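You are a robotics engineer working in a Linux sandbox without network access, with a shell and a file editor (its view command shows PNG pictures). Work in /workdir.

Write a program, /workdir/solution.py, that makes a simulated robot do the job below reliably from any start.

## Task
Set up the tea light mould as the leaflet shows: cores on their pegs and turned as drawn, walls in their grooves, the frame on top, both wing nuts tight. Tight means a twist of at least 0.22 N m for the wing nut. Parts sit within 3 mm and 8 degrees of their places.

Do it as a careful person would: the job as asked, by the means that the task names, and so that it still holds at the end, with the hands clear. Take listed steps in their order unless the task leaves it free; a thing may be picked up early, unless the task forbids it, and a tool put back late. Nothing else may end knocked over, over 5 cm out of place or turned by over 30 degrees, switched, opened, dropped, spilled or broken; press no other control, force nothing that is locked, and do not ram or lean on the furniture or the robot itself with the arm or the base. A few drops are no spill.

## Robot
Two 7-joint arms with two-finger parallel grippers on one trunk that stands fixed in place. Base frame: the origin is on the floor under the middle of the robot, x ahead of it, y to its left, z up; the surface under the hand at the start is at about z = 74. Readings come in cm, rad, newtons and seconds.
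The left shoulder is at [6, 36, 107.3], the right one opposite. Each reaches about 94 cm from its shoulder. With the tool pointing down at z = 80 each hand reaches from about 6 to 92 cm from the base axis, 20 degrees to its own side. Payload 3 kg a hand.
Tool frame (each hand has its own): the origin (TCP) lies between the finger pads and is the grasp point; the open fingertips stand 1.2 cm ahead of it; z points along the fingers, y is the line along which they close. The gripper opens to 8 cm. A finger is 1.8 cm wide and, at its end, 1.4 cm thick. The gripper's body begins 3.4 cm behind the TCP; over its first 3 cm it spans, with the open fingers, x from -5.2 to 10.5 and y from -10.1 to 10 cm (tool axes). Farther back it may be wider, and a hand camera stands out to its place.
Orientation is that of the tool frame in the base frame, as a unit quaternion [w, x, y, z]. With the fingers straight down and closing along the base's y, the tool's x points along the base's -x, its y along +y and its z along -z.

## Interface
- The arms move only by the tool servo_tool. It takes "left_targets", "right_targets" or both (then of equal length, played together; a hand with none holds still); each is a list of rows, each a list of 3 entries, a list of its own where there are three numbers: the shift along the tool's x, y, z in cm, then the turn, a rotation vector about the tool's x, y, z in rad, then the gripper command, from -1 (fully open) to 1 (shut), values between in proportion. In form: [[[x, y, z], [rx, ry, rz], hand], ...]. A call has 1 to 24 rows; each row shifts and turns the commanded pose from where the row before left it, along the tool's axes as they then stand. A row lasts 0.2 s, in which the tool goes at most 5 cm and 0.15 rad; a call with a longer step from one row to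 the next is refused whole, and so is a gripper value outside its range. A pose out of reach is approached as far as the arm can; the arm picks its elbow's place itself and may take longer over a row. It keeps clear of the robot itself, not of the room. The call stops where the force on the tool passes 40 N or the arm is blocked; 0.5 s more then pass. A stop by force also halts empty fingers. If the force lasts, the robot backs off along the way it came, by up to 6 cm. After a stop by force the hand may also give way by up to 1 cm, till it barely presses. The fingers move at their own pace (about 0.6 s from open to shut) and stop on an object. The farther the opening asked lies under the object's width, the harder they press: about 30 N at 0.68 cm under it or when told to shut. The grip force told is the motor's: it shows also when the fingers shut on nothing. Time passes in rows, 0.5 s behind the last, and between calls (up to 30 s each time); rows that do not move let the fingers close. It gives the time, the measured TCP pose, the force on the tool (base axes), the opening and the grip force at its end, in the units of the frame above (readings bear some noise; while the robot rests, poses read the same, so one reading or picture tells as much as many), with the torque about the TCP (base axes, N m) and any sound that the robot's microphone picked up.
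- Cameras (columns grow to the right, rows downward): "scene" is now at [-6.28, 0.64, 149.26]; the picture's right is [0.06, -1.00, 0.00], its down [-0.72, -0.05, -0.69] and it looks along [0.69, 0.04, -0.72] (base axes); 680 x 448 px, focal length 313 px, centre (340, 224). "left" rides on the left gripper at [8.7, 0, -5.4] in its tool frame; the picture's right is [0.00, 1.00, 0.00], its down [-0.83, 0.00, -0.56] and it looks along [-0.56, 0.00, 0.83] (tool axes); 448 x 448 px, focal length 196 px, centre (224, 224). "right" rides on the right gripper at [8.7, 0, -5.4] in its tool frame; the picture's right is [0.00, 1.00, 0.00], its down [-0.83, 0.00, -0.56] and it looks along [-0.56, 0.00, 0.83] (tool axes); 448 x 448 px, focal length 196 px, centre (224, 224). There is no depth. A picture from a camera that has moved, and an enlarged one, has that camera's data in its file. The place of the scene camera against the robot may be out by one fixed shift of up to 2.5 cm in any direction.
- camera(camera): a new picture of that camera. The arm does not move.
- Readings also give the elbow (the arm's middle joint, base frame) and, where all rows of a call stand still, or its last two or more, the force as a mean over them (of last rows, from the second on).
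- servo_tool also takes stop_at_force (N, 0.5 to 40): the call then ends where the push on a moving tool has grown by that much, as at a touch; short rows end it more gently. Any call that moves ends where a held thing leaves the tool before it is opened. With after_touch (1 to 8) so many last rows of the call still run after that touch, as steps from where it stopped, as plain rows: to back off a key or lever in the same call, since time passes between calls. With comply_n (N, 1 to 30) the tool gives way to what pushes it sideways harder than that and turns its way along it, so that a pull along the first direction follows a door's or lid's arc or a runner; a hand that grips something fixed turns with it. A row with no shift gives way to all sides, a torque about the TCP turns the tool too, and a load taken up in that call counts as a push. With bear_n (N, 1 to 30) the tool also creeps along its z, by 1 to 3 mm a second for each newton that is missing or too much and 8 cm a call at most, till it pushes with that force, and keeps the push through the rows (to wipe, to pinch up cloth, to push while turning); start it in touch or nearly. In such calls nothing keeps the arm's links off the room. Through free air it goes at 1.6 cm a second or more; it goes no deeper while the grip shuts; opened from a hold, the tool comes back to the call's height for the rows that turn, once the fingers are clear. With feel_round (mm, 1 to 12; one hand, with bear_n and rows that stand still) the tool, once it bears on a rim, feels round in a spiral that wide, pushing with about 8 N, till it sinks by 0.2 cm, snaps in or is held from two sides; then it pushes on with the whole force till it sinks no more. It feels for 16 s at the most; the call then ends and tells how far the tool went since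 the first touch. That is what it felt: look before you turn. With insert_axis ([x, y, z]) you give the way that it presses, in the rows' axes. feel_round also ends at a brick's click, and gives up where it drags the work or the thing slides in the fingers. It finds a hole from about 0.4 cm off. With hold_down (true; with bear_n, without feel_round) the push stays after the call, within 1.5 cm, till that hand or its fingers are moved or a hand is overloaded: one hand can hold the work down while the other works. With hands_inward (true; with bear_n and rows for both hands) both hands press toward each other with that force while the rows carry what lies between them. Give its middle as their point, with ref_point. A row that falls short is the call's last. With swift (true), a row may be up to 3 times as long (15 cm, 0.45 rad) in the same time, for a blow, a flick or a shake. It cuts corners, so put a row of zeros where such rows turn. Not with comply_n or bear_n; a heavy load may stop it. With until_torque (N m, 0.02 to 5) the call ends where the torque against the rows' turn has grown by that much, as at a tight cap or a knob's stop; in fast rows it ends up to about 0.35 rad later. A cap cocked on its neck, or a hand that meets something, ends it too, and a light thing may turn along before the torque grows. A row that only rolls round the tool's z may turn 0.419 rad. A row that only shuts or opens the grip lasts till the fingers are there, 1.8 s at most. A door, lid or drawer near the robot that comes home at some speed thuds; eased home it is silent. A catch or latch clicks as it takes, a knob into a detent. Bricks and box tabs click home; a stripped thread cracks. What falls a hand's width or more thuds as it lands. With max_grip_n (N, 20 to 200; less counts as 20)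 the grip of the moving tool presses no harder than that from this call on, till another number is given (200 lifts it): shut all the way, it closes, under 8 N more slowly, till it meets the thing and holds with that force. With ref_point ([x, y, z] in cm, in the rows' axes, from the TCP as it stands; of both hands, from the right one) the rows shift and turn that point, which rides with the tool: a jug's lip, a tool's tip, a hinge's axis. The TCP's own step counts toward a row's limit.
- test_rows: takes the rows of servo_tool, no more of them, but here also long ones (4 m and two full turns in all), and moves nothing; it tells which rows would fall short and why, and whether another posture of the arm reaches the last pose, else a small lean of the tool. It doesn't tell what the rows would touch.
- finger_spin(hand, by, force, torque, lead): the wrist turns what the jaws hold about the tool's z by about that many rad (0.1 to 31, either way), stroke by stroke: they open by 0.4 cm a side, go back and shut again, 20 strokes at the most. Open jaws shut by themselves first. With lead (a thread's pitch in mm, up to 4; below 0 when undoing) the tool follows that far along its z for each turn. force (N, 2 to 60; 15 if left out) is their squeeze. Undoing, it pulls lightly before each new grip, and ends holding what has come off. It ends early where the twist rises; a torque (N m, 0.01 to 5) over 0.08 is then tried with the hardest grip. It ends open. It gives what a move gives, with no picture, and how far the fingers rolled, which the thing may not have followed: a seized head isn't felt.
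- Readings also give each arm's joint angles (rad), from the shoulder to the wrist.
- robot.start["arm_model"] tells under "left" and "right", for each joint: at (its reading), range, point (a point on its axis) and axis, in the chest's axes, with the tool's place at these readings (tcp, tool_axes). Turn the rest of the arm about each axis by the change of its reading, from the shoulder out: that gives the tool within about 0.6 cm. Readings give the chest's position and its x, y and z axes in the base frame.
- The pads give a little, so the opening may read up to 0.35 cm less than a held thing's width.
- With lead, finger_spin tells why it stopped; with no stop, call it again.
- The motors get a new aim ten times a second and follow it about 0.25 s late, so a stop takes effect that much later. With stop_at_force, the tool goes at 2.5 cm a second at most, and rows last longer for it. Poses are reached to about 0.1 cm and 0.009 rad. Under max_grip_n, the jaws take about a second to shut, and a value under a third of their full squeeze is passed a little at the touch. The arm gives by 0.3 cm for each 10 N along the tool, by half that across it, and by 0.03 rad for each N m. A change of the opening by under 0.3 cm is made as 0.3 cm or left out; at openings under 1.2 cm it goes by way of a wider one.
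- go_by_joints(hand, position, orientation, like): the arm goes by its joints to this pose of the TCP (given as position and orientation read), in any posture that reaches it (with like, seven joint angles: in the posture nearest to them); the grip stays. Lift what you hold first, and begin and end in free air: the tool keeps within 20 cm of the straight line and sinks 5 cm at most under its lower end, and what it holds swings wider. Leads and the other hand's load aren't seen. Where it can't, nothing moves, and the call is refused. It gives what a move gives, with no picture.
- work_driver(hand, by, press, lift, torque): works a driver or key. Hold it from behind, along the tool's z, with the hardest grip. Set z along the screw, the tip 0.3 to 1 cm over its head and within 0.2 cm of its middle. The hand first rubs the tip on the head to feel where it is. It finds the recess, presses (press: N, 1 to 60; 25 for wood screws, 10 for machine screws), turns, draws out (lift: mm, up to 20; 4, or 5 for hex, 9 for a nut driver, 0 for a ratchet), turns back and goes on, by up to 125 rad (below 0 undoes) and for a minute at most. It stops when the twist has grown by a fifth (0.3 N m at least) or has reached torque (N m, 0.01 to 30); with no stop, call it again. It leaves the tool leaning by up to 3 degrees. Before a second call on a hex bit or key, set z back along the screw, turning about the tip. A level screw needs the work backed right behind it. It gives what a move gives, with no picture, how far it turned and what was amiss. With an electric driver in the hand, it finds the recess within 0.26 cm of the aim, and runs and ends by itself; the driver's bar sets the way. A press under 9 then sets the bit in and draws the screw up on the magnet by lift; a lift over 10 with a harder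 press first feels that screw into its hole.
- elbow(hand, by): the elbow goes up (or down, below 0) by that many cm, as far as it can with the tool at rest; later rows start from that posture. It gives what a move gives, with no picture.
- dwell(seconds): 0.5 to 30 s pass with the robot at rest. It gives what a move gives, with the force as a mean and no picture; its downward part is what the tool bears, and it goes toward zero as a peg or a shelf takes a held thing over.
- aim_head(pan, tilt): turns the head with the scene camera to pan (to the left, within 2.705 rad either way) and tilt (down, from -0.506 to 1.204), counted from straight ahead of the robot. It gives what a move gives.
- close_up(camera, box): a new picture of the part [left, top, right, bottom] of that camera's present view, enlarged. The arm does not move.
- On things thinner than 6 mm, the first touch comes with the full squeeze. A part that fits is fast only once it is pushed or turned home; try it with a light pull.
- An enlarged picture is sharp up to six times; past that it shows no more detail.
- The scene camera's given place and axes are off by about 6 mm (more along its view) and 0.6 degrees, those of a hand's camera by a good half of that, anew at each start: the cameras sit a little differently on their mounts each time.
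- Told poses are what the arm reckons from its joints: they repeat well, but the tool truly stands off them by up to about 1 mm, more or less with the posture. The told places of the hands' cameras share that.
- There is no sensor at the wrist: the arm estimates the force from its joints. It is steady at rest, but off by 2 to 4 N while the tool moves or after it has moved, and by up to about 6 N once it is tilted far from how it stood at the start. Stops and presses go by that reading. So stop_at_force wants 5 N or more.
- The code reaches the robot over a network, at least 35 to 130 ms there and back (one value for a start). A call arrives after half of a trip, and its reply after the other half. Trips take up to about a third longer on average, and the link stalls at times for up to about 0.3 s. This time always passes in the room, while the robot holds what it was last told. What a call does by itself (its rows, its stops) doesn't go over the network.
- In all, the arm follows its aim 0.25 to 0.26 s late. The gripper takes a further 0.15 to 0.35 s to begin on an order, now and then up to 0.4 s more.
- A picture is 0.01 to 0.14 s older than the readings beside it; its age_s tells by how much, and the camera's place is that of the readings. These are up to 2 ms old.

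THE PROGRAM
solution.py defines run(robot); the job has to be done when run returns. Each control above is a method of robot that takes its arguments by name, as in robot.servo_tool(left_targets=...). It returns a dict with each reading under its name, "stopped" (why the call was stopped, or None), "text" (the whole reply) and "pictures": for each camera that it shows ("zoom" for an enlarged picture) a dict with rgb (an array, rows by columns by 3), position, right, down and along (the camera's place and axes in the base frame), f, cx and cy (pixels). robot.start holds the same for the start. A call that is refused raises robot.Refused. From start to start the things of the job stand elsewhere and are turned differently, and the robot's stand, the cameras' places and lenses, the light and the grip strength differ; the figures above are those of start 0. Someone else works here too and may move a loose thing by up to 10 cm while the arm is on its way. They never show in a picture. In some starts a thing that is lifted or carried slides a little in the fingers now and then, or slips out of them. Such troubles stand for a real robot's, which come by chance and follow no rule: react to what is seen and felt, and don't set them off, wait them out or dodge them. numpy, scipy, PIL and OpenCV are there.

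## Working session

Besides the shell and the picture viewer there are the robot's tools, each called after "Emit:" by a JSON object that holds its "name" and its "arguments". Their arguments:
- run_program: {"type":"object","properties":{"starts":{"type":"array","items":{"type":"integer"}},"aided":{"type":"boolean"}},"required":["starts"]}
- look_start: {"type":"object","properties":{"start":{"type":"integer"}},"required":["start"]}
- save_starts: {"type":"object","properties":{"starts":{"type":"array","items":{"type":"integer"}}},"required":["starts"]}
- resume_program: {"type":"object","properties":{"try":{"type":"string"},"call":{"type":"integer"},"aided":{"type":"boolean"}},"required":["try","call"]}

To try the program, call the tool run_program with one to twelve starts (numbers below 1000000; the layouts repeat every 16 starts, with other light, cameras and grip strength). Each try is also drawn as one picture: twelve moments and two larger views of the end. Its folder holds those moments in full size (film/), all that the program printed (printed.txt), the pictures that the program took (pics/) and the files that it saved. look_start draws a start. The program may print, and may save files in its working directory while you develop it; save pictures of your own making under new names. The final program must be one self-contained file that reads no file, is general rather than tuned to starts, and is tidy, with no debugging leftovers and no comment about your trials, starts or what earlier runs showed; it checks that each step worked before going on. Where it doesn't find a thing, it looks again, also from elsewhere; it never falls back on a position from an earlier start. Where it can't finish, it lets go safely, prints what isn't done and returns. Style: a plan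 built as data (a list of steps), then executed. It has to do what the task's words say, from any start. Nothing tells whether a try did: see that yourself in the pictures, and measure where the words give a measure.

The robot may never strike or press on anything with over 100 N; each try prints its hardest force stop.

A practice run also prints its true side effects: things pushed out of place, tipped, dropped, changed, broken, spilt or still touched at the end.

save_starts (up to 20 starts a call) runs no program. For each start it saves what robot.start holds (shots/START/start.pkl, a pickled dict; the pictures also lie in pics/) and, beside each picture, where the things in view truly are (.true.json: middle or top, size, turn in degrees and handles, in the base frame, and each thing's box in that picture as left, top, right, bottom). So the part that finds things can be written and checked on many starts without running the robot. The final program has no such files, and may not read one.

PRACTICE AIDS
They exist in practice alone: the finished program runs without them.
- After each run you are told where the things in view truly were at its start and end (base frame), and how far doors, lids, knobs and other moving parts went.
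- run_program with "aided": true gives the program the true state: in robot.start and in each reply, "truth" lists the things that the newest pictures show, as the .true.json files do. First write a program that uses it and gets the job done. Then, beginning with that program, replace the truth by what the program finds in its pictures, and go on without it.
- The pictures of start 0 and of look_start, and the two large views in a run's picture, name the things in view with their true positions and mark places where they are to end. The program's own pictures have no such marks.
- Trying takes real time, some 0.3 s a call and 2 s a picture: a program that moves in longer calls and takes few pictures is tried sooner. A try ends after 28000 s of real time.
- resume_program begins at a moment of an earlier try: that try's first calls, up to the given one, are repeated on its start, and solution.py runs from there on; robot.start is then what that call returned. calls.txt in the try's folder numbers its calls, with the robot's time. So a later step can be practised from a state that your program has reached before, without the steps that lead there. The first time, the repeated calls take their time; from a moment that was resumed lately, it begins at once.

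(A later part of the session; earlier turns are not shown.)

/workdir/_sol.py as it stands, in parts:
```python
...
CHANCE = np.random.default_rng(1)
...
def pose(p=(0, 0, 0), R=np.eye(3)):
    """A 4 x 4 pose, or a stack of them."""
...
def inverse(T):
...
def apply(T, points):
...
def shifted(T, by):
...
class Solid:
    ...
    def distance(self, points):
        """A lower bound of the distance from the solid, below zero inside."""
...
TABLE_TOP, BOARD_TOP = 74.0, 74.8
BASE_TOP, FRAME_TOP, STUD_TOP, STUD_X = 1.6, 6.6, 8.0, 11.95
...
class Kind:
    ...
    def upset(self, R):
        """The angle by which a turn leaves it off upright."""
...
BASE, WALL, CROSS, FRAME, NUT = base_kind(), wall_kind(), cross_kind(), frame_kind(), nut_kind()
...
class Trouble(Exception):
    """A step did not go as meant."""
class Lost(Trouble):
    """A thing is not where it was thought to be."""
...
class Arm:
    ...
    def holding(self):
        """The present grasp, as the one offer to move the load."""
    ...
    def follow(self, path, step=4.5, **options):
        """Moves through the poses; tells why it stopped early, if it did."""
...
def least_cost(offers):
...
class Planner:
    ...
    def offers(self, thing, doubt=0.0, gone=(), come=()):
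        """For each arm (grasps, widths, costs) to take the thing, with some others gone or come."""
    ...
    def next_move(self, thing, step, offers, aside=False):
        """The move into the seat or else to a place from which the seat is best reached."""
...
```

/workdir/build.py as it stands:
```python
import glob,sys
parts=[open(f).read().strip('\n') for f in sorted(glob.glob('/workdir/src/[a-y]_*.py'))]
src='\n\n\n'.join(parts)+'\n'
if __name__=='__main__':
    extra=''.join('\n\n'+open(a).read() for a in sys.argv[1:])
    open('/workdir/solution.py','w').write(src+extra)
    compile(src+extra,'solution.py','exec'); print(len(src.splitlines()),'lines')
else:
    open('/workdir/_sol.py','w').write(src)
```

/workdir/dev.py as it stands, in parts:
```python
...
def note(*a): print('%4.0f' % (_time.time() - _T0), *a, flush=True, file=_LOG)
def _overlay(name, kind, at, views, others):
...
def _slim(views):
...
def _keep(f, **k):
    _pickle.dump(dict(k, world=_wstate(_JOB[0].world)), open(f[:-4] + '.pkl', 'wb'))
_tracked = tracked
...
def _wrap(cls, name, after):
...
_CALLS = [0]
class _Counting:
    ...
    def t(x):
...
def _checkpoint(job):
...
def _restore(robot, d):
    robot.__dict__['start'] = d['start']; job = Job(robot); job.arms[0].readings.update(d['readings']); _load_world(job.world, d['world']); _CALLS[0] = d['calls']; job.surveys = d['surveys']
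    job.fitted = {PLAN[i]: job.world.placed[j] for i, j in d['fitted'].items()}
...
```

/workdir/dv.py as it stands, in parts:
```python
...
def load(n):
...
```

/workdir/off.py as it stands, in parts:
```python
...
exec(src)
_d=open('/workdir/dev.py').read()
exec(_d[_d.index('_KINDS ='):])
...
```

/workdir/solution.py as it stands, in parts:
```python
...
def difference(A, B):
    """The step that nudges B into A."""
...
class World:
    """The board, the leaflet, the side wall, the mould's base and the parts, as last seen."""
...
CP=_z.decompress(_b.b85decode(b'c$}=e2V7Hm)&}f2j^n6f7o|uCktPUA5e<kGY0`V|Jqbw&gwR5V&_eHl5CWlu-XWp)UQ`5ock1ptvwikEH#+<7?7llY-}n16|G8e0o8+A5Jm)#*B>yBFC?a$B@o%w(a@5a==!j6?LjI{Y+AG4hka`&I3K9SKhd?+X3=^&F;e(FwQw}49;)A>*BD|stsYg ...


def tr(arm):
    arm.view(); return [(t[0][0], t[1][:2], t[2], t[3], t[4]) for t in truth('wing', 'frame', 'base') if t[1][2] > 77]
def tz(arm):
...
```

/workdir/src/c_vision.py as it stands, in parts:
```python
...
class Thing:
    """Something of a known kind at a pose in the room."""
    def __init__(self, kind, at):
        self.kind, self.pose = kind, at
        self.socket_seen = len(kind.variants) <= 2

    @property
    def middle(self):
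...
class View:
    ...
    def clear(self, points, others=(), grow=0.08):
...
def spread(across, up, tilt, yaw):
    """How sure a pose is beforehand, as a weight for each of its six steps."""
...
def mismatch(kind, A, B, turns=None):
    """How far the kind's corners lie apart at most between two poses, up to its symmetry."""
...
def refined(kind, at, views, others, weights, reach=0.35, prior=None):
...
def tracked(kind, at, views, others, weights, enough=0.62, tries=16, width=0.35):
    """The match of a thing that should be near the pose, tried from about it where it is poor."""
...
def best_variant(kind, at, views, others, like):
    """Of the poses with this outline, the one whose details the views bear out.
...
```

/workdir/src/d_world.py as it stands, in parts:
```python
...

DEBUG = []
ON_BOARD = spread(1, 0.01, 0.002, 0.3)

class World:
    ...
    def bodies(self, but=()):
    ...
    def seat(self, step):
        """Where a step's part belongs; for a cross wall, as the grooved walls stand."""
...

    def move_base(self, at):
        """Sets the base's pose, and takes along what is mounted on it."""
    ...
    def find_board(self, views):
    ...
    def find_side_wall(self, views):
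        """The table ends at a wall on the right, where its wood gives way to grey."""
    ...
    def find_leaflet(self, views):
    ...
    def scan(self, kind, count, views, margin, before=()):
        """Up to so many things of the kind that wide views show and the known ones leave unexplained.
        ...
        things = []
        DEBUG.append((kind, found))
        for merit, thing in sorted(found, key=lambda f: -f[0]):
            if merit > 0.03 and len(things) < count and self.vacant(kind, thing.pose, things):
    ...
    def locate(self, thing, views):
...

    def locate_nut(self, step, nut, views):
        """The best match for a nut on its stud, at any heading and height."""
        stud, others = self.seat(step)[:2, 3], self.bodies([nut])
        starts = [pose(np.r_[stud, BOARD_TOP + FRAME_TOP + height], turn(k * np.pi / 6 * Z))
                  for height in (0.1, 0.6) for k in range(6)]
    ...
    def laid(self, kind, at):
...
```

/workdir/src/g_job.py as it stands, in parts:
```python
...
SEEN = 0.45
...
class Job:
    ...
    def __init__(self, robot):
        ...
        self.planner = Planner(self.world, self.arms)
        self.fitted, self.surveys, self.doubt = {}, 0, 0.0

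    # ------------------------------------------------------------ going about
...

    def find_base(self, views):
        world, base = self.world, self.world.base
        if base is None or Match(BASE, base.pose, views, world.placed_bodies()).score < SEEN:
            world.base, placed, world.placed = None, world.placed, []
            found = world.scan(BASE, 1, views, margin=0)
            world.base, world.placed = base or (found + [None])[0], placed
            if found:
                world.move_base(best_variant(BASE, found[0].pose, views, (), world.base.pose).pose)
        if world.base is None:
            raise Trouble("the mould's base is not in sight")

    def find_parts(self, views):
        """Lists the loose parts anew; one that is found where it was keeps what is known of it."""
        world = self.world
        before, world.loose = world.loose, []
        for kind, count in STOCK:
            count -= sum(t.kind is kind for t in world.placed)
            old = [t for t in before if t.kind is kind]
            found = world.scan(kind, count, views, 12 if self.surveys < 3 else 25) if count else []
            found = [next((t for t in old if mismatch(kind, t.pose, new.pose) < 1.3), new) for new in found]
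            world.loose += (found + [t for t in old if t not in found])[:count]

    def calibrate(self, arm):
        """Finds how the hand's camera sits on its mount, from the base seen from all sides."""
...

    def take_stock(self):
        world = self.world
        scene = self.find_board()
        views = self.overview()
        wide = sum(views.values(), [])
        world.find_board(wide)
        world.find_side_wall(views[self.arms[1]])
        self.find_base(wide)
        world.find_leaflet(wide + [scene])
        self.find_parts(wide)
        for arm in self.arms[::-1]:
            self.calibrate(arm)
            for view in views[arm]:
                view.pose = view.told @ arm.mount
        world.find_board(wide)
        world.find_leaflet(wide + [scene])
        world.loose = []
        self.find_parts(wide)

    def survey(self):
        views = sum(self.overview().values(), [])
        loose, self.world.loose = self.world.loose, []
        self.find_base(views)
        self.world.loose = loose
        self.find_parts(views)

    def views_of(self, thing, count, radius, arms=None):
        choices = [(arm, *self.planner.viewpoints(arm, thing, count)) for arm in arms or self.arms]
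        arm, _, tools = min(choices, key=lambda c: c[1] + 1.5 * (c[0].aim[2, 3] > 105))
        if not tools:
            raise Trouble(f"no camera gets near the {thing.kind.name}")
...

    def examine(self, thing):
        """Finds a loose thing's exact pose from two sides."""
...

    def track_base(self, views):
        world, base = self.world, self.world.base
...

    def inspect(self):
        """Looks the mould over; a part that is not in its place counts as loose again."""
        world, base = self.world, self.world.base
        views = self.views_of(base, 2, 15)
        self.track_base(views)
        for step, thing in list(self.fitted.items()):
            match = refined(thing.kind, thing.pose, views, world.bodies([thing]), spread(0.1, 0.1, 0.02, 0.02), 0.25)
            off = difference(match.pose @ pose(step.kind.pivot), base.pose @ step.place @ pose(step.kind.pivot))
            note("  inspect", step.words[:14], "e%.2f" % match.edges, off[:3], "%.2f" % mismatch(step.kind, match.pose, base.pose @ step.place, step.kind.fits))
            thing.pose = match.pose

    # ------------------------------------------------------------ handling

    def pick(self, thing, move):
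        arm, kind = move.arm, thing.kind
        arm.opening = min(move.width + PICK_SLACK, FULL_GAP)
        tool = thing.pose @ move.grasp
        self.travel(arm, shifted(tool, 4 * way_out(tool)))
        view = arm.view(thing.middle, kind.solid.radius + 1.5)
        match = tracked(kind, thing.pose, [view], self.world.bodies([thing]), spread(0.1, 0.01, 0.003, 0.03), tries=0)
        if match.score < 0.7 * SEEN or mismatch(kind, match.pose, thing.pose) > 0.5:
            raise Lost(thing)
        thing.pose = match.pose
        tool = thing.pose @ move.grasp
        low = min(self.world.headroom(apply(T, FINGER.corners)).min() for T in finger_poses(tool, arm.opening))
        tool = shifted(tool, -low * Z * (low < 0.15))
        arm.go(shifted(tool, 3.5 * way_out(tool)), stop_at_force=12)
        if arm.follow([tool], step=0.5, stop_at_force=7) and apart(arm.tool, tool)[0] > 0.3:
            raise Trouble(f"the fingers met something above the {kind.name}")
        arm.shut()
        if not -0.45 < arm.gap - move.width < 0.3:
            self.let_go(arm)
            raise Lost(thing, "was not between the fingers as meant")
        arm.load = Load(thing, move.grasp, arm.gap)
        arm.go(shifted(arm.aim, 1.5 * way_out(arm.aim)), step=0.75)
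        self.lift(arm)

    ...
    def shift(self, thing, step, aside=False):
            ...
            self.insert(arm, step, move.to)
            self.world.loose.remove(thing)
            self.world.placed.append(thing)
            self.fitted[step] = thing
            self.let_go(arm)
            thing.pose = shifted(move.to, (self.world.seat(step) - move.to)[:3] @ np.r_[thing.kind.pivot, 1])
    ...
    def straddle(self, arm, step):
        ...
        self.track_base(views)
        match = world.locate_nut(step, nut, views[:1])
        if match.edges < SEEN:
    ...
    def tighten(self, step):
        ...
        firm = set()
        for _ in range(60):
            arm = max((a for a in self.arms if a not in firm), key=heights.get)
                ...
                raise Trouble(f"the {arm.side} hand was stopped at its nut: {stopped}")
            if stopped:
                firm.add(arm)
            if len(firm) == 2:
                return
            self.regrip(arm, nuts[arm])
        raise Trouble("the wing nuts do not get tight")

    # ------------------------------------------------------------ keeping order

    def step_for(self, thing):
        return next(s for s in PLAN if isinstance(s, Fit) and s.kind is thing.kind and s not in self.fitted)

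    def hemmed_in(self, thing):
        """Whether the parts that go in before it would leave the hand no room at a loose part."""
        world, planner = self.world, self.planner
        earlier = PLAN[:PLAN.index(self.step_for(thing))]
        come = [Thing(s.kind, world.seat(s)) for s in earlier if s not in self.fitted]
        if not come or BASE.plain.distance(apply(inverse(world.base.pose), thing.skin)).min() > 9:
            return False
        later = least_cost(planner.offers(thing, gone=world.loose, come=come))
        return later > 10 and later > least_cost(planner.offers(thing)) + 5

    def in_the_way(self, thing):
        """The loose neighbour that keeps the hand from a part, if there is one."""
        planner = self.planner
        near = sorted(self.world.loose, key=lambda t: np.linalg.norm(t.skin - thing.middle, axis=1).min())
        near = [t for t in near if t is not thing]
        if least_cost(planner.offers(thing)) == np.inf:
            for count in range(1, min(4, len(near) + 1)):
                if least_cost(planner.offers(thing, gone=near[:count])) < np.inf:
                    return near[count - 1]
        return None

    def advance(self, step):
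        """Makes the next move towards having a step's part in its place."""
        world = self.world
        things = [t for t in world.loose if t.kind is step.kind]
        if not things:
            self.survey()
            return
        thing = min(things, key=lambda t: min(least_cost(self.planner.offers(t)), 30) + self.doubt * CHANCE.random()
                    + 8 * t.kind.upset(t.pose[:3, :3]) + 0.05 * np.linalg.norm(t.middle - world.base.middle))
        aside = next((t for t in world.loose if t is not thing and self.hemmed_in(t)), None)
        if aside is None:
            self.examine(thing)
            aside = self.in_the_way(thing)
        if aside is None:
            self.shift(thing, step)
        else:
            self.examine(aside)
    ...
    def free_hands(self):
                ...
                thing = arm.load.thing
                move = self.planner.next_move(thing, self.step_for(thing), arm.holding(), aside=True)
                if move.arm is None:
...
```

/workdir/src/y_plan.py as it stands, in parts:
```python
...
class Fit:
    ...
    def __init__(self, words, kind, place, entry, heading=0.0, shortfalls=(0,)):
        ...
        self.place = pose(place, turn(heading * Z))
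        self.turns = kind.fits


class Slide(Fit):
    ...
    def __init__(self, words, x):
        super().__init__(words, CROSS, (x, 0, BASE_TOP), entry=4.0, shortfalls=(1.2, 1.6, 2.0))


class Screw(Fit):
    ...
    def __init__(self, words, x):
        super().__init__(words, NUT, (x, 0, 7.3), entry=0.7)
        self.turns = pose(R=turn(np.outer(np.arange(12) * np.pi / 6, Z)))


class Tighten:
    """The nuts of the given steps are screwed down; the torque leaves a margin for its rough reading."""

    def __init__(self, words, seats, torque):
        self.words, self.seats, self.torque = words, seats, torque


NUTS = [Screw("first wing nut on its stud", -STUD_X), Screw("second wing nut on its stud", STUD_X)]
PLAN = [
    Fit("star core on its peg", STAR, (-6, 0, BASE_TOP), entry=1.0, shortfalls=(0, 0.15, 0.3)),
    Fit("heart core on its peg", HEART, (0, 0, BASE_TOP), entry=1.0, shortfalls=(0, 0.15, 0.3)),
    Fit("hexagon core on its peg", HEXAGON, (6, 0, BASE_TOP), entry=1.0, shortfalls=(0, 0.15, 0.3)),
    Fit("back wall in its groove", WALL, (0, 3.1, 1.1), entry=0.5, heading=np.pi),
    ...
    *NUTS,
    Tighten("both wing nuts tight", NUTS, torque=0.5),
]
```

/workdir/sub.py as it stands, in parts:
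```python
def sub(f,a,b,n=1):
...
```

```bash
cd /workdir && cat runs/02[2-7]*/log.txt | grep inspect | cut -c6- | tail -52; cat t_scan.py
```

```text
  inspect fourth cross w e0.33 [0.05 0.07 1.28] 1.31
  inspect star core on i e0.81 [-0.05  0.03  0.01] 0.14
  inspect heart core on  e0.84 [ 0.01 -0.01 -0.02] 0.06
  inspect hexagon core o e0.80 [-0.    0.   -0.02] 0.05
  inspect back wall in i e0.81 [0.01 0.07 0.06] 0.13
  inspect front wall in  e0.61 [-0.01 -0.04  0.03] 0.07
  inspect second cross w e0.44 [-0.   -0.23  1.02] 1.06
  inspect third cross wa e0.49 [-0.08  0.24  1.15] 1.20
  inspect first cross wa e0.16 [ 0.03 -0.05  1.18] 1.19
  inspect fourth cross w e0.27 [0.05 0.12 1.24] 1.29
  inspect frame on top e0.86 [-0.02 -0.03 -0.05] 0.11
  inspect star core on i e0.33 [-0.11 -0.    0.01] 0.17
  inspect heart core on  e0.24 [ 0.02 -0.02 -0.04] 0.10
  inspect hexagon core o e0.14 [ 0.    0.01 -0.02] 0.06
  inspect back wall in i e0.50 [-0.09  0.1   0.19] 0.53
  inspect front wall in  e0.51 [-0.04 -0.03  0.06] 0.19
  inspect second cross w e0.44 [ 0.04 -0.22  1.22] 1.27
  inspect third cross wa e0.28 [-0.03  0.27  1.42] 1.46
  inspect first cross wa e0.37 [ 0.03 -0.06  1.46] 1.47
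  inspect fourth cross w e0.26 [0.07 0.12 1.56] 1.61
  inspect frame on top e0.27 [-0.12 -0.02 -0.05] 0.21
  inspect first wing nut e0.33 [-0.01 -0.05 -0.1 ] 1.16
  inspect star core on i e0.56 [ 0.06  0.12 -0.04] 0.18
  inspect heart core on  e0.50 [-0.01  0.14 -0.02] 0.16
  inspect hexagon core o e0.35 [-0.16  0.09 -0.03] 0.22
  inspect back wall in i e0.00 [-0.09  0.03 -0.  ] 0.24
  inspect front wall in  e0.61 [-0.18  0.12  0.04] 0.30
  inspect second cross w e0.74 [-0.05  0.17 -0.02] 0.25
  inspect third cross wa e0.64 [-0.14  0.23 -0.04] 0.32
  inspect first cross wa e0.00 [ 0.04  0.08 -0.03] 0.14
  inspect fourth cross w e0.08 [-0.22  0.07  0.03] 0.26
  inspect frame on top e0.73 [ 0.13  0.13 -0.23] 0.59
  inspect star core on i e0.83 [-0.03  0.02  0.01] 0.06
  inspect heart core on  e0.79 [ 0.02 -0.01 -0.01] 0.03
  inspect hexagon core o e0.79 [-0.   -0.01 -0.01] 0.02
  inspect back wall in i e0.81 [0.01 0.06 0.  ] 0.09
  inspect front wall in  e0.72 [-0.01  0.03 -0.  ] 0.05
  inspect second cross w e0.87 [-0.    0.04 -0.05] 0.07
  inspect third cross wa e0.86 [-0.    0.04 -0.05] 0.08
  inspect first cross wa e0.00 [-0.  0.  0.] 0.00
  inspect fourth cross w e0.00 [ 0. -0.  0.] 0.00
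  inspect frame on top e0.91 [-0.06 -0.05 -0.04] 0.09
  inspect star core on i e0.84 [-0.03  0.03 -0.  ] 0.06
  inspect heart core on  e0.79 [ 0.01 -0.01 -0.01] 0.02
  inspect hexagon core o e0.78 [-0.01  0.01 -0.02] 0.02
  inspect back wall in i e0.81 [0.   0.06 0.01] 0.08
  inspect front wall in  e0.74 [-0.02  0.04  0.  ] 0.05
  inspect second cross w e0.86 [-0.    0.05 -0.05] 0.08
  inspect third cross wa e0.87 [-0.    0.07 -0.04] 0.10
  inspect first cross wa e0.00 [-0.  0.  0.] 0.00
  inspect fourth cross w e0.00 [ 0. -0.  0.] 0.00
  inspect frame on top e0.91 [-0.07 -0.04 -0.07] 0.15
exec(open('/workdir/off.py').read())
from dv import load
NAMES=dict(_KINDS); NAMES['mould leaflet']=LEAFLET
def hview(f):
    p=load(f); v=View(p,colour_cast(p)); T=v.pose@inverse(CAMERA); v.bodies=[(PALM_FRONT,T)]+[(FINGER,F) for F in finger_poses(T,8)]; return v
def report(tag,W,truth,t0):
    out=[]; seen=set()
    def true(k,at): return min([np.linalg.norm(apply(at,k.solid.middle)-t['centre']) for t in truth if NAMES.get(t['name']) is k]+[9])
    for k,ms in DEBUG:
        if k in seen: continue
        seen.add(k)
        for m,t in ms: t.score=m
        ms=[t for m,t in ms]
        T=[m for m in ms if true(k,m.pose)<1.4]; F=[m for m in ms if true(k,m.pose)>=3]
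        got=[t for t in W.things() if t.kind is k and t not in W.placed]
        lo=min([max([m.score for m in T if np.linalg.norm(apply(m.pose,k.solid.middle)-apply(n.pose,k.solid.middle))<1.6]) for n in T]+[1])
        out.append('%s %.2f/%.2f%s'%(k.name[:4],lo,max([m.score for m in F]+[0]),''.join(' BAD%.1f'%true(k,t.pose) for t in got if true(k,t.pose)>1.4)))
    n=len(W.loose)+len(W.placed)
    print(tag,'%.0fs'%(time.time()-t0),' | '.join(out),'' if n==12 else 'COUNT %d'%n,flush=True); DEBUG.clear()
for s in sys.argv[1:]:
    t0=time.time()
    if s.endswith('pkl'):
        kind,at,V,W=shot(s); truth=sum(pickle.load(open(s,'rb'))['truth'],[]); W.loose=[]
    else:
        V=[hview(f'survey/{s}/{n}') for n in('left0','left1','right0','right1')]; truth=json.load(open(f'survey/{s}/truth.json'))
        p=load(f'survey/{s}/scene'); S=View(p,colour_cast(p))
        W=World(); W.find_board([S]); W.find_board(V); W.find_side_wall(V[2:])
        W.base=W.scan(BASE,1,V,margin=0)[0]
        W.base.pose=best_variant(BASE,W.base.pose,V,(),W.base.pose).pose
        tb=[t for t in truth if t['name']=='mould base'][0]
        if not os.environ.get('RAW'):
            W.base.pose[:2,3]=tb['centre'][:2]; W.base.pose[2,3]=74.8
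            for vs in(V[:2],V[2:]): fit(BASE.solid,W.base.pose,vs,spread(.01,.01,.001,.01),(.8,.6,.4,.3,.2),mount=np.eye(4))
        W.find_leaflet(V+[S])
    for k,n in STOCK:
        n-=sum(t.kind is k for t in W.placed)
        if n: W.loose+=W.scan(k,n,V,12)
    report(s[5:22] or s,W,truth,t0)
```

```bash
cd /workdir && cat > /tmp/e1.py <<'EOF'
from sub import sub
sub('d_world.py', 'DEBUG = []\n', '')
sub('d_world.py', '        DEBUG.append((kind, found))\n', '')
sub('d_world.py', '''    def move_base(self, at):''', '''    def seated(self, step, at):
        """Whether a part at the pose sits in the step's place, turned as drawn."""
        kind = step.kind
        turns = kind.fits if len(kind.variants) <= 2 else kind.alike
        return mismatch(kind, at, self.base.pose @ step.place, turns) < 0.35

    def on_mould(self, thing):
        """How far a loose thing lies off the base, seen from above."""
        return BASE.plain.distance(apply(inverse(self.base.pose), thing.skin) * (1, 1, 0) + Z).min()

    def move_base(self, at):''')
sub('d_world.py', '''    def locate_nut(self, step, nut, views):
        """The best match for a nut on its stud, at any heading and height."""
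        stud, others = self.seat(step)[:2, 3], self.bodies([nut])
        starts''', '''    def locate_fitted(self, step, thing, views):
        """The best match for a part in its place; for a nut, at any heading and height on its stud."""
        stud, others = self.seat(step)[:2, 3], self.bodies([thing])
        if step.kind is not NUT:
            return refined(step.kind, thing.pose, views, others, spread(0.1, 0.1, 0.02, 0.02), 0.25)
        starts''')
sub('g_job.py', '''        self.fitted, self.surveys, self.doubt = {}, 0, 0.0
''', '''        self.fitted, self.scene, self.surveys, self.doubt = {}, None, 0, 0.0
        self.stock_taken = self.tight = self.base_lost = self.stale = self.unchecked = False
''')
s = open('src/g_job.py').read()
def swap(a, b, new):
    global s
    i = s.index(a); j = s.index(b, i) if b else len(s)
    s = s[:i] + new + s[j:]
swap('    def find_base(self, views):', '    def calibrate(', '''    def find_base(self, views):
        world = self.world
        known = world.base, world.placed, world.loose
        world.base, world.placed, world.loose = None, [], []
        found = world.scan(BASE, 1, views, margin=0)
        world.base, world.placed, world.loose = known
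        if not found:
            raise Trouble("the mould's base is not in sight")
        world.base = world.base or found[0]
        world.move_base(best_variant(BASE, found[0].pose, views, (), world.base.pose).pose)
        self.base_lost = False

    def find_parts(self, views):
        """Lists the loose parts anew; one that is missing stays on the list till a closer look."""
        world = self.world
        before, world.loose = world.loose, []
        for kind, count in STOCK:
            count -= sum(t.kind is kind for t in world.placed)
            old = [t for t in before if t.kind is kind]
            found = world.scan(kind, count, views, 12 if self.surveys < 4 else 25, old) if count else []
            world.loose += (found + [t for t in old if t not in found and world.vacant(kind, t.pose, found)])[:count]

''')
swap('    def take_stock(self):', '    def views_of(', '''    def take_stock(self):
        """Finds the room's things, and again once the cameras are known better."""
        world = self.world
        self.scene = self.scene or self.find_board()
        views = self.overview()
        wide = sum(views.values(), [])
        world.find_board(wide)
        world.find_side_wall(views[self.arms[1]])
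        self.find_base(wide)
        world.find_leaflet(wide + [self.scene])
        self.find_parts(wide)
        for arm in self.arms[::-1]:
            self.calibrate(arm)
            for view in views[arm]:
                view.pose = view.told @ arm.mount
        world.find_board(wide)
        world.find_leaflet(wide + [self.scene])
        world.loose = []
        self.find_parts(wide)
        self.stock_taken, self.stale = True, False

    def survey(self):
        views = sum(self.overview().values(), [])
        if self.base_lost:
            self.find_base(views)
            self.unchecked = True
        self.find_parts(views)
        self.stale = False

''')
swap('    def examine(self, thing):', '    def track_base(', '''    def close_views(self, thing):
        return self.views_of(thing, 2, thing.kind.solid.radius + 2.5)

    def examine(self, thing):
        """Finds a loose thing's exact pose from two sides."""
        world, kind = self.world, thing.kind
        for _ in range(2):
            match = world.locate(thing, self.close_views(thing))
            if match.score < 0.7 * SEEN:
                break
            moved = np.linalg.norm(apply(match.pose, kind.pivot) - thing.middle)
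            if mismatch(kind, match.pose, thing.pose, kind.fits) > 0.8:
                thing.forget_socket()
            thing.pose = match.pose
            if match.score > SEEN and moved < 2:
                return
        world.loose.remove(thing)
        world.not_found.append(thing)
        raise Lost(thing)

''')
swap('    def inspect(self):', '    # ------------------------------------------------------------ handling', '''    def inspect(self):
        """Looks over the parts that were fitted last; one that is out of place counts as loose again."""
        world = self.world
        views = self.views_of(world.base, 2, 15)
        self.track_base(views)
        kinds = max(self.fitted, key=PLAN.index).touches if self.fitted else ()
        for step, thing in list(self.fitted.items()):
            if step.kind in kinds and not (self.confirm(step, views) or self.confirm(step, self.close_views(thing))):
                self.unfit(step)
                raise Lost(thing, "is not in its place")
        self.unchecked = False
        if self.tight and max(self.fitted[step].pose[2, 3] for step in NUTS) > BOARD_TOP + FRAME_TOP + 0.25:
            self.tight = False
            raise Trouble("a wing nut is not down on the frame")

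    def confirm(self, step, views):
        """Whether the views show a fitted part in its place."""
        thing = self.fitted[step]
        match = self.world.locate_fitted(step, thing, views)
        if match.edges > SEEN:
            thing.pose = match.pose
        return match.edges > SEEN and step.accepts(self.world, match.pose)

    def fit(self, step, thing):
        self.world.loose.remove(thing)
        self.world.placed.append(thing)
        self.fitted[step], self.unchecked = thing, True

    def unfit(self, step):
        thing = self.fitted.pop(step)
        self.world.placed.remove(thing)
        self.world.loose.append(thing)
        self.tight = False
        return thing

''')
swap('''            self.world.loose.remove(thing)
            self.world.placed.append(thing)
            self.fitted[step] = thing
''', '            self.let_go(arm)', '''            self.fit(step, thing)
''')
s = s.replace('world.locate_nut(step, nut, views[:1])', 'world.locate_fitted(step, nut, views[:1])')
s = s.replace('''            if stopped:
                firm.add(arm)
            if len(firm) == 2:
                return
''', '''            if stopped:
                firm.add(arm)
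                heights[arm] = -1.0
            if len(firm) == 2:
                self.tight = self.unchecked = True
                return
''').replace('for _ in range(60):', 'for _ in range(80):')
s = s.replace('''        view = arm.view(thing.middle, kind.solid.radius + 1.5)
        match = tracked(kind, thing.pose, [view], self.world.bodies([thing]), spread(0.1, 0.01, 0.003, 0.03), tries=0)
        if match.score < 0.7 * SEEN or mismatch(kind, match.pose, thing.pose) > 0.5:
            raise Lost(thing)
        thing.pose = match.pose
''', '''        views, others = [arm.view(thing.middle, kind.solid.radius + 1.5)], self.world.bodies([thing])
        match = tracked(kind, thing.pose, views, others, spread(0.1, 0.01, 0.003, 0.03), tries=0)
        if match.score > 0.7 * SEEN and mismatch(kind, match.pose, thing.pose) < 0.5:
            thing.pose = match.pose
        elif self.doubt < 4:
            raise Lost(thing)
''')
swap('    def step_for(self, thing):', None, '''    def step_for(self, thing):
        return next(s for s in PLAN if s.kind is thing.kind and s not in self.fitted)

    def hemmed_in(self, thing):
        """Whether the parts that go in before it would leave the hand no room at a loose part."""
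        world, planner = self.world, self.planner
        earlier = PLAN[:PLAN.index(self.step_for(thing))]
        come = [Thing(s.kind, world.seat(s)) for s in earlier if s not in self.fitted]
        if not come or world.on_mould(thing) > 9:
            return False
        later = least_cost(planner.offers(thing, gone=world.loose, come=come))
        return world.on_mould(thing) < 0.2 or later > max(10, least_cost(planner.offers(thing)) + 5)

    def in_the_way(self, thing):
        """The loose neighbour that keeps the hand from a part, if there is one."""
        planner = self.planner
        near = sorted(self.world.loose, key=lambda t: np.linalg.norm(t.skin - thing.middle, axis=1).min())
        near = [t for t in near if t is not thing]
        if least_cost(planner.offers(thing)) == np.inf:
            for count in range(1, min(4, len(near) + 1)):
                if least_cost(planner.offers(thing, gone=near[:count])) < np.inf:
                    return near[count - 1]
        return None

    def effort(self, thing):
        """A cost for choosing this one among like parts; one that lies on the mould comes first."""
        cost = min(least_cost(self.planner.offers(thing)), 30) + 8 * thing.kind.upset(thing.pose[:3, :3])
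        off = self.world.on_mould(thing)
        return cost + 0.05 * off - 50 * (off < 0.2) + self.doubt * CHANCE.random()

    def clear_away(self, thing):
        self.examine(thing)
        thing = self.in_the_way(thing) or thing
        self.shift(thing, self.step_for(thing), aside=True)

    def bring(self, step):
        """Makes the next move towards having a step's part in its place."""
        world = self.world
        things = [t for t in world.loose if t.kind is step.kind]
        if not things:
            raise Trouble(f"no {step.kind.name} is in sight")
        thing = min(things, key=self.effort)
        if world.on_mould(thing) < 0:
            self.examine(thing)
            if step.accepts(world, thing.pose):
                return self.fit(step, thing)
        later = [s for s in PLAN[PLAN.index(step):] if s in self.fitted and s.kind is not step.kind]
        if later:
            return self.clear_away(self.unfit(later[-1]))
        blocker = next((t for t in world.loose if t is not thing and self.hemmed_in(t)), None)
        if blocker is None:
            self.examine(thing)
            blocker = self.in_the_way(thing)
        return self.shift(thing, step) if blocker is None else self.clear_away(blocker)

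    def free_hands(self):
        """Puts down what a hand holds, and lifts both hands clear."""
        for arm in self.arms:
            if arm.load:
                thing = arm.load.thing
                move = self.planner.next_move(thing, None, arm.holding(), aside=True)
                if move.arm is None:
                    raise Trouble(f"there is no place for the {thing.kind.name}")
                self.set_down(arm, move.to)
            elif arm.opening < arm.gap - 0.3:
                self.let_go(arm)
            elif self.scene:
                self.lift(arm)

    def catch_up(self):
        """Brings the hands and the knowledge of the room into order before the next move."""
        self.free_hands()
        if not self.stock_taken:
            self.take_stock()
        if self.stale:
            self.survey()
        if self.unchecked:
            self.inspect()

    def suspect(self, trouble):
        """After a trouble everything is looked at anew, and later choices vary more."""
        self.doubt += 2
        self.stale, self.unchecked = True, bool(self.fitted)
        thing = getattr(trouble, "thing", None)
        if thing in self.world.loose:
            thing.forget_socket()
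            if thing.middle[2] > BOARD_TOP + 3 and self.world.on_mould(thing) > 0:
                thing.pose = self.world.laid(thing.kind, thing.pose)
        self.base_lost |= thing is not None and thing is self.world.base

    def withdraw(self):
        """Ends with empty hands clear of the work; what has no place is lowered where it is."""
        for arm in self.arms:
            with contextlib.suppress(Trouble, self.robot.Refused):
                self.free_hands()
            with contextlib.suppress(Trouble, self.robot.Refused):
                if arm.load:
                    arm.follow([shifted(arm.aim, -40 * Z)], step=1.0, stop_at_force=6)
                    self.let_go(arm)
                if self.scene:
                    self.park(arm)
''')
s = s.replace("move = self.planner.next_move(thing, None, arm.holding(), aside=True)", "move = self.planner.next_move(thing, self.step_for(thing), arm.holding(), aside=True)")
open('src/g_job.py', 'w').write(s)
sub('c_vision.py', '''        self.socket_seen = len(kind.variants) <= 2

''', '''        self.forget_socket()

    def forget_socket(self):
        """A core that looks alike from several sides may hide its socket in any of these turns."""
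        self.socket_seen = len(self.kind.variants) <= 2

''')
sub('y_plan.py', '''        self.turns = kind.fits

''', '''        self.turns, self.touches = kind.fits, [kind]

    def accepts(self, world, at):
        """Whether a part at the pose sits in this place, turned as drawn."""
        turns = self.kind.fits if len(self.kind.variants) <= 2 else self.kind.alike
        return mismatch(self.kind, at, world.base.pose @ self.place, turns) < 0.35

    def done(self, job):
        return self in job.fitted

    def advance(self, job):
        job.bring(self)

''')
sub('d_world.py', '''    def seated(self, step, at):
        """Whether a part at the pose sits in the step's place, turned as drawn."""
        kind = step.kind
        turns = kind.fits if len(kind.variants) <= 2 else kind.alike
        return mismatch(kind, at, self.base.pose @ step.place, turns) < 0.35

''', '')
sub('y_plan.py', '''shortfalls=(1.2, 1.6, 2.0))
''', '''shortfalls=(1.2, 1.6, 2.0))
        self.touches = [CROSS, WALL]
''')
sub('y_plan.py', '''np.pi / 6, Z)))

''', '''np.pi / 6, Z)))

    def accepts(self, world, at):
        off = at[:3, 3] - world.seat(self)[:3, 3]
        return np.linalg.norm(off[:2]) < 0.25 and off[2] < 0.35 and at[2, 2] > 0.98

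''')
sub('y_plan.py', '''        self.words, self.seats, self.torque = words, seats, torque
''', '''        self.words, self.seats, self.torque = words, seats, torque

    def done(self, job):
        return job.tight

    def advance(self, job):
        job.tighten(self)
''')
sub('y_plan.py', '''    Tighten("both wing nuts tight", NUTS, torque=0.5),
]
''', '''    Tighten("both wing nuts tight", NUTS, torque=0.7),
]
MOST_MOVES, MOST_TROUBLES = 90, 18


def run(robot):
    job, troubles, most_fitted = Job(robot), 0, 0
    for _ in range(MOST_MOVES):
        try:
            job.catch_up()
            step = next((s for s in PLAN if not s.done(job)), None)
            if step is None:
                break
            if len(job.fitted) > most_fitted:
                most_fitted, job.doubt = len(job.fitted), 0.0
            step.advance(job)
        except (Trouble, robot.Refused) as trouble:
            print(f"Trouble: {trouble}.")
            job.suspect(trouble)
            troubles += 1
            if troubles == MOST_TROUBLES:
                break
    job.withdraw()
    undone = [step.words for step in PLAN if not step.done(job)]
    print("Not done: " + "; ".join(undone) + "." if undone else "The mould is set up.")
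''')
sub('y_plan.py', '''    """The nuts of the given steps are screwed down; the torque leaves a margin for its rough reading."""

''', '''    """The nuts of the given steps are screwed down; the torque leaves a margin for its rough reading."""

    kind = None

''')
EOF
python3 /tmp/e1.py && grep -n "note(" src/*.py
```

```text
src/g_job.py:318:            note("insert", x, y, "left %.2f" % left(), arm.readings[arm.side + "_force"])
src/g_job.py:321:                note("feel", (arm.tool - tool(short))[:3, 3], arm.readings[arm.side + "_force"], reply["time"])
src/g_job.py:401:            note("stroke", arm.side, "h%.2f came %.2f" % (heights[arm], came), stopped, arm.readings[arm.side + "_ft_torque"], [a.readings[a.side + "_force"] for a in self.arms])
```

```bash
cd /workdir && cat > dev_run.py <<'EOF'
_run, _Job = run, Job
def _adv(cls):
    f = cls.advance
    def g(self, job):
        note('STEP', self.words, 'cp', _checkpoint(job)); return f(self, job)
    cls.advance = g
_adv(Fit); _adv(Tighten)
_wrap(Job, 'suspect', lambda j, r, t: note('TROUBLE', t, '@', ' '.join(f.name for f in _tb.extract_tb(t.__traceback__)[1:] if f.name not in 'g advance'), 'call', _CALLS[0]))
_lf = World.locate_fitted
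def _lfit(self, step, thing, views):
    m = _lf(self, step, thing, views); ok = m.edges > SEEN and step.accepts(self, m.pose)
    d = difference(m.pose @ pose(step.kind.pivot), self.base.pose @ step.place @ pose(step.kind.pivot))
    f = _overlay('fit', step.kind, m.pose, views, self.bodies([thing])) if not ok or m.edges < 0.55 else ''
    if f: _keep(f, kind=step.kind.name, at=thing.pose, views=_slim(views))
    note('  check', step.words[:14], 'e%.2f' % m.edges, d[:3], '%.2f' % mismatch(step.kind, m.pose, self.base.pose @ step.place), '' if ok else 'BAD', f); return m
World.locate_fitted = _lfit
def run(robot):
    global Job
    r = _Counting(robot)
    if 'CP' in globals(): Job = lambda robot: _restore(r, _pickle.loads(CP))
    try:
        if 'HOOK' in globals(): HOOK(r)
        _run(r)
        j = _JOB[-1]; note('END', len(j.fitted), j.tight, 'calls', _CALLS[0], 'sim', j.arms[0].readings['time'])
    except Exception:
        note('CRASH', _tb.format_exc()[-900:])
EOF
python3 - <<'EOF'
from sub import sub
sub('/workdir/dev.py', "job = Job(robot); job.arms[0]", "job = globals().get('_Job', Job)(robot); job.stock_taken = job.scene = True; job.arms[0]")
sub('/workdir/dev.py', "_JOB[0].world", "_JOB[-1].world")
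EOF
cat > summ.sh <<'EOF'
#!/bin/bash
for d in "$@"; do echo "== $d"; grep -E "TROUBLE|END|CRASH|Error|BAD|SOUND" $d/log.txt | cut -c1-190; done
EOF
chmod +x summ.sh; python3 build.py dev.py dev_run.py && python3 -m pyflakes solution.py 2>/dev/null | head; python3 -c "import solution"
```

```text
2255 lines
```

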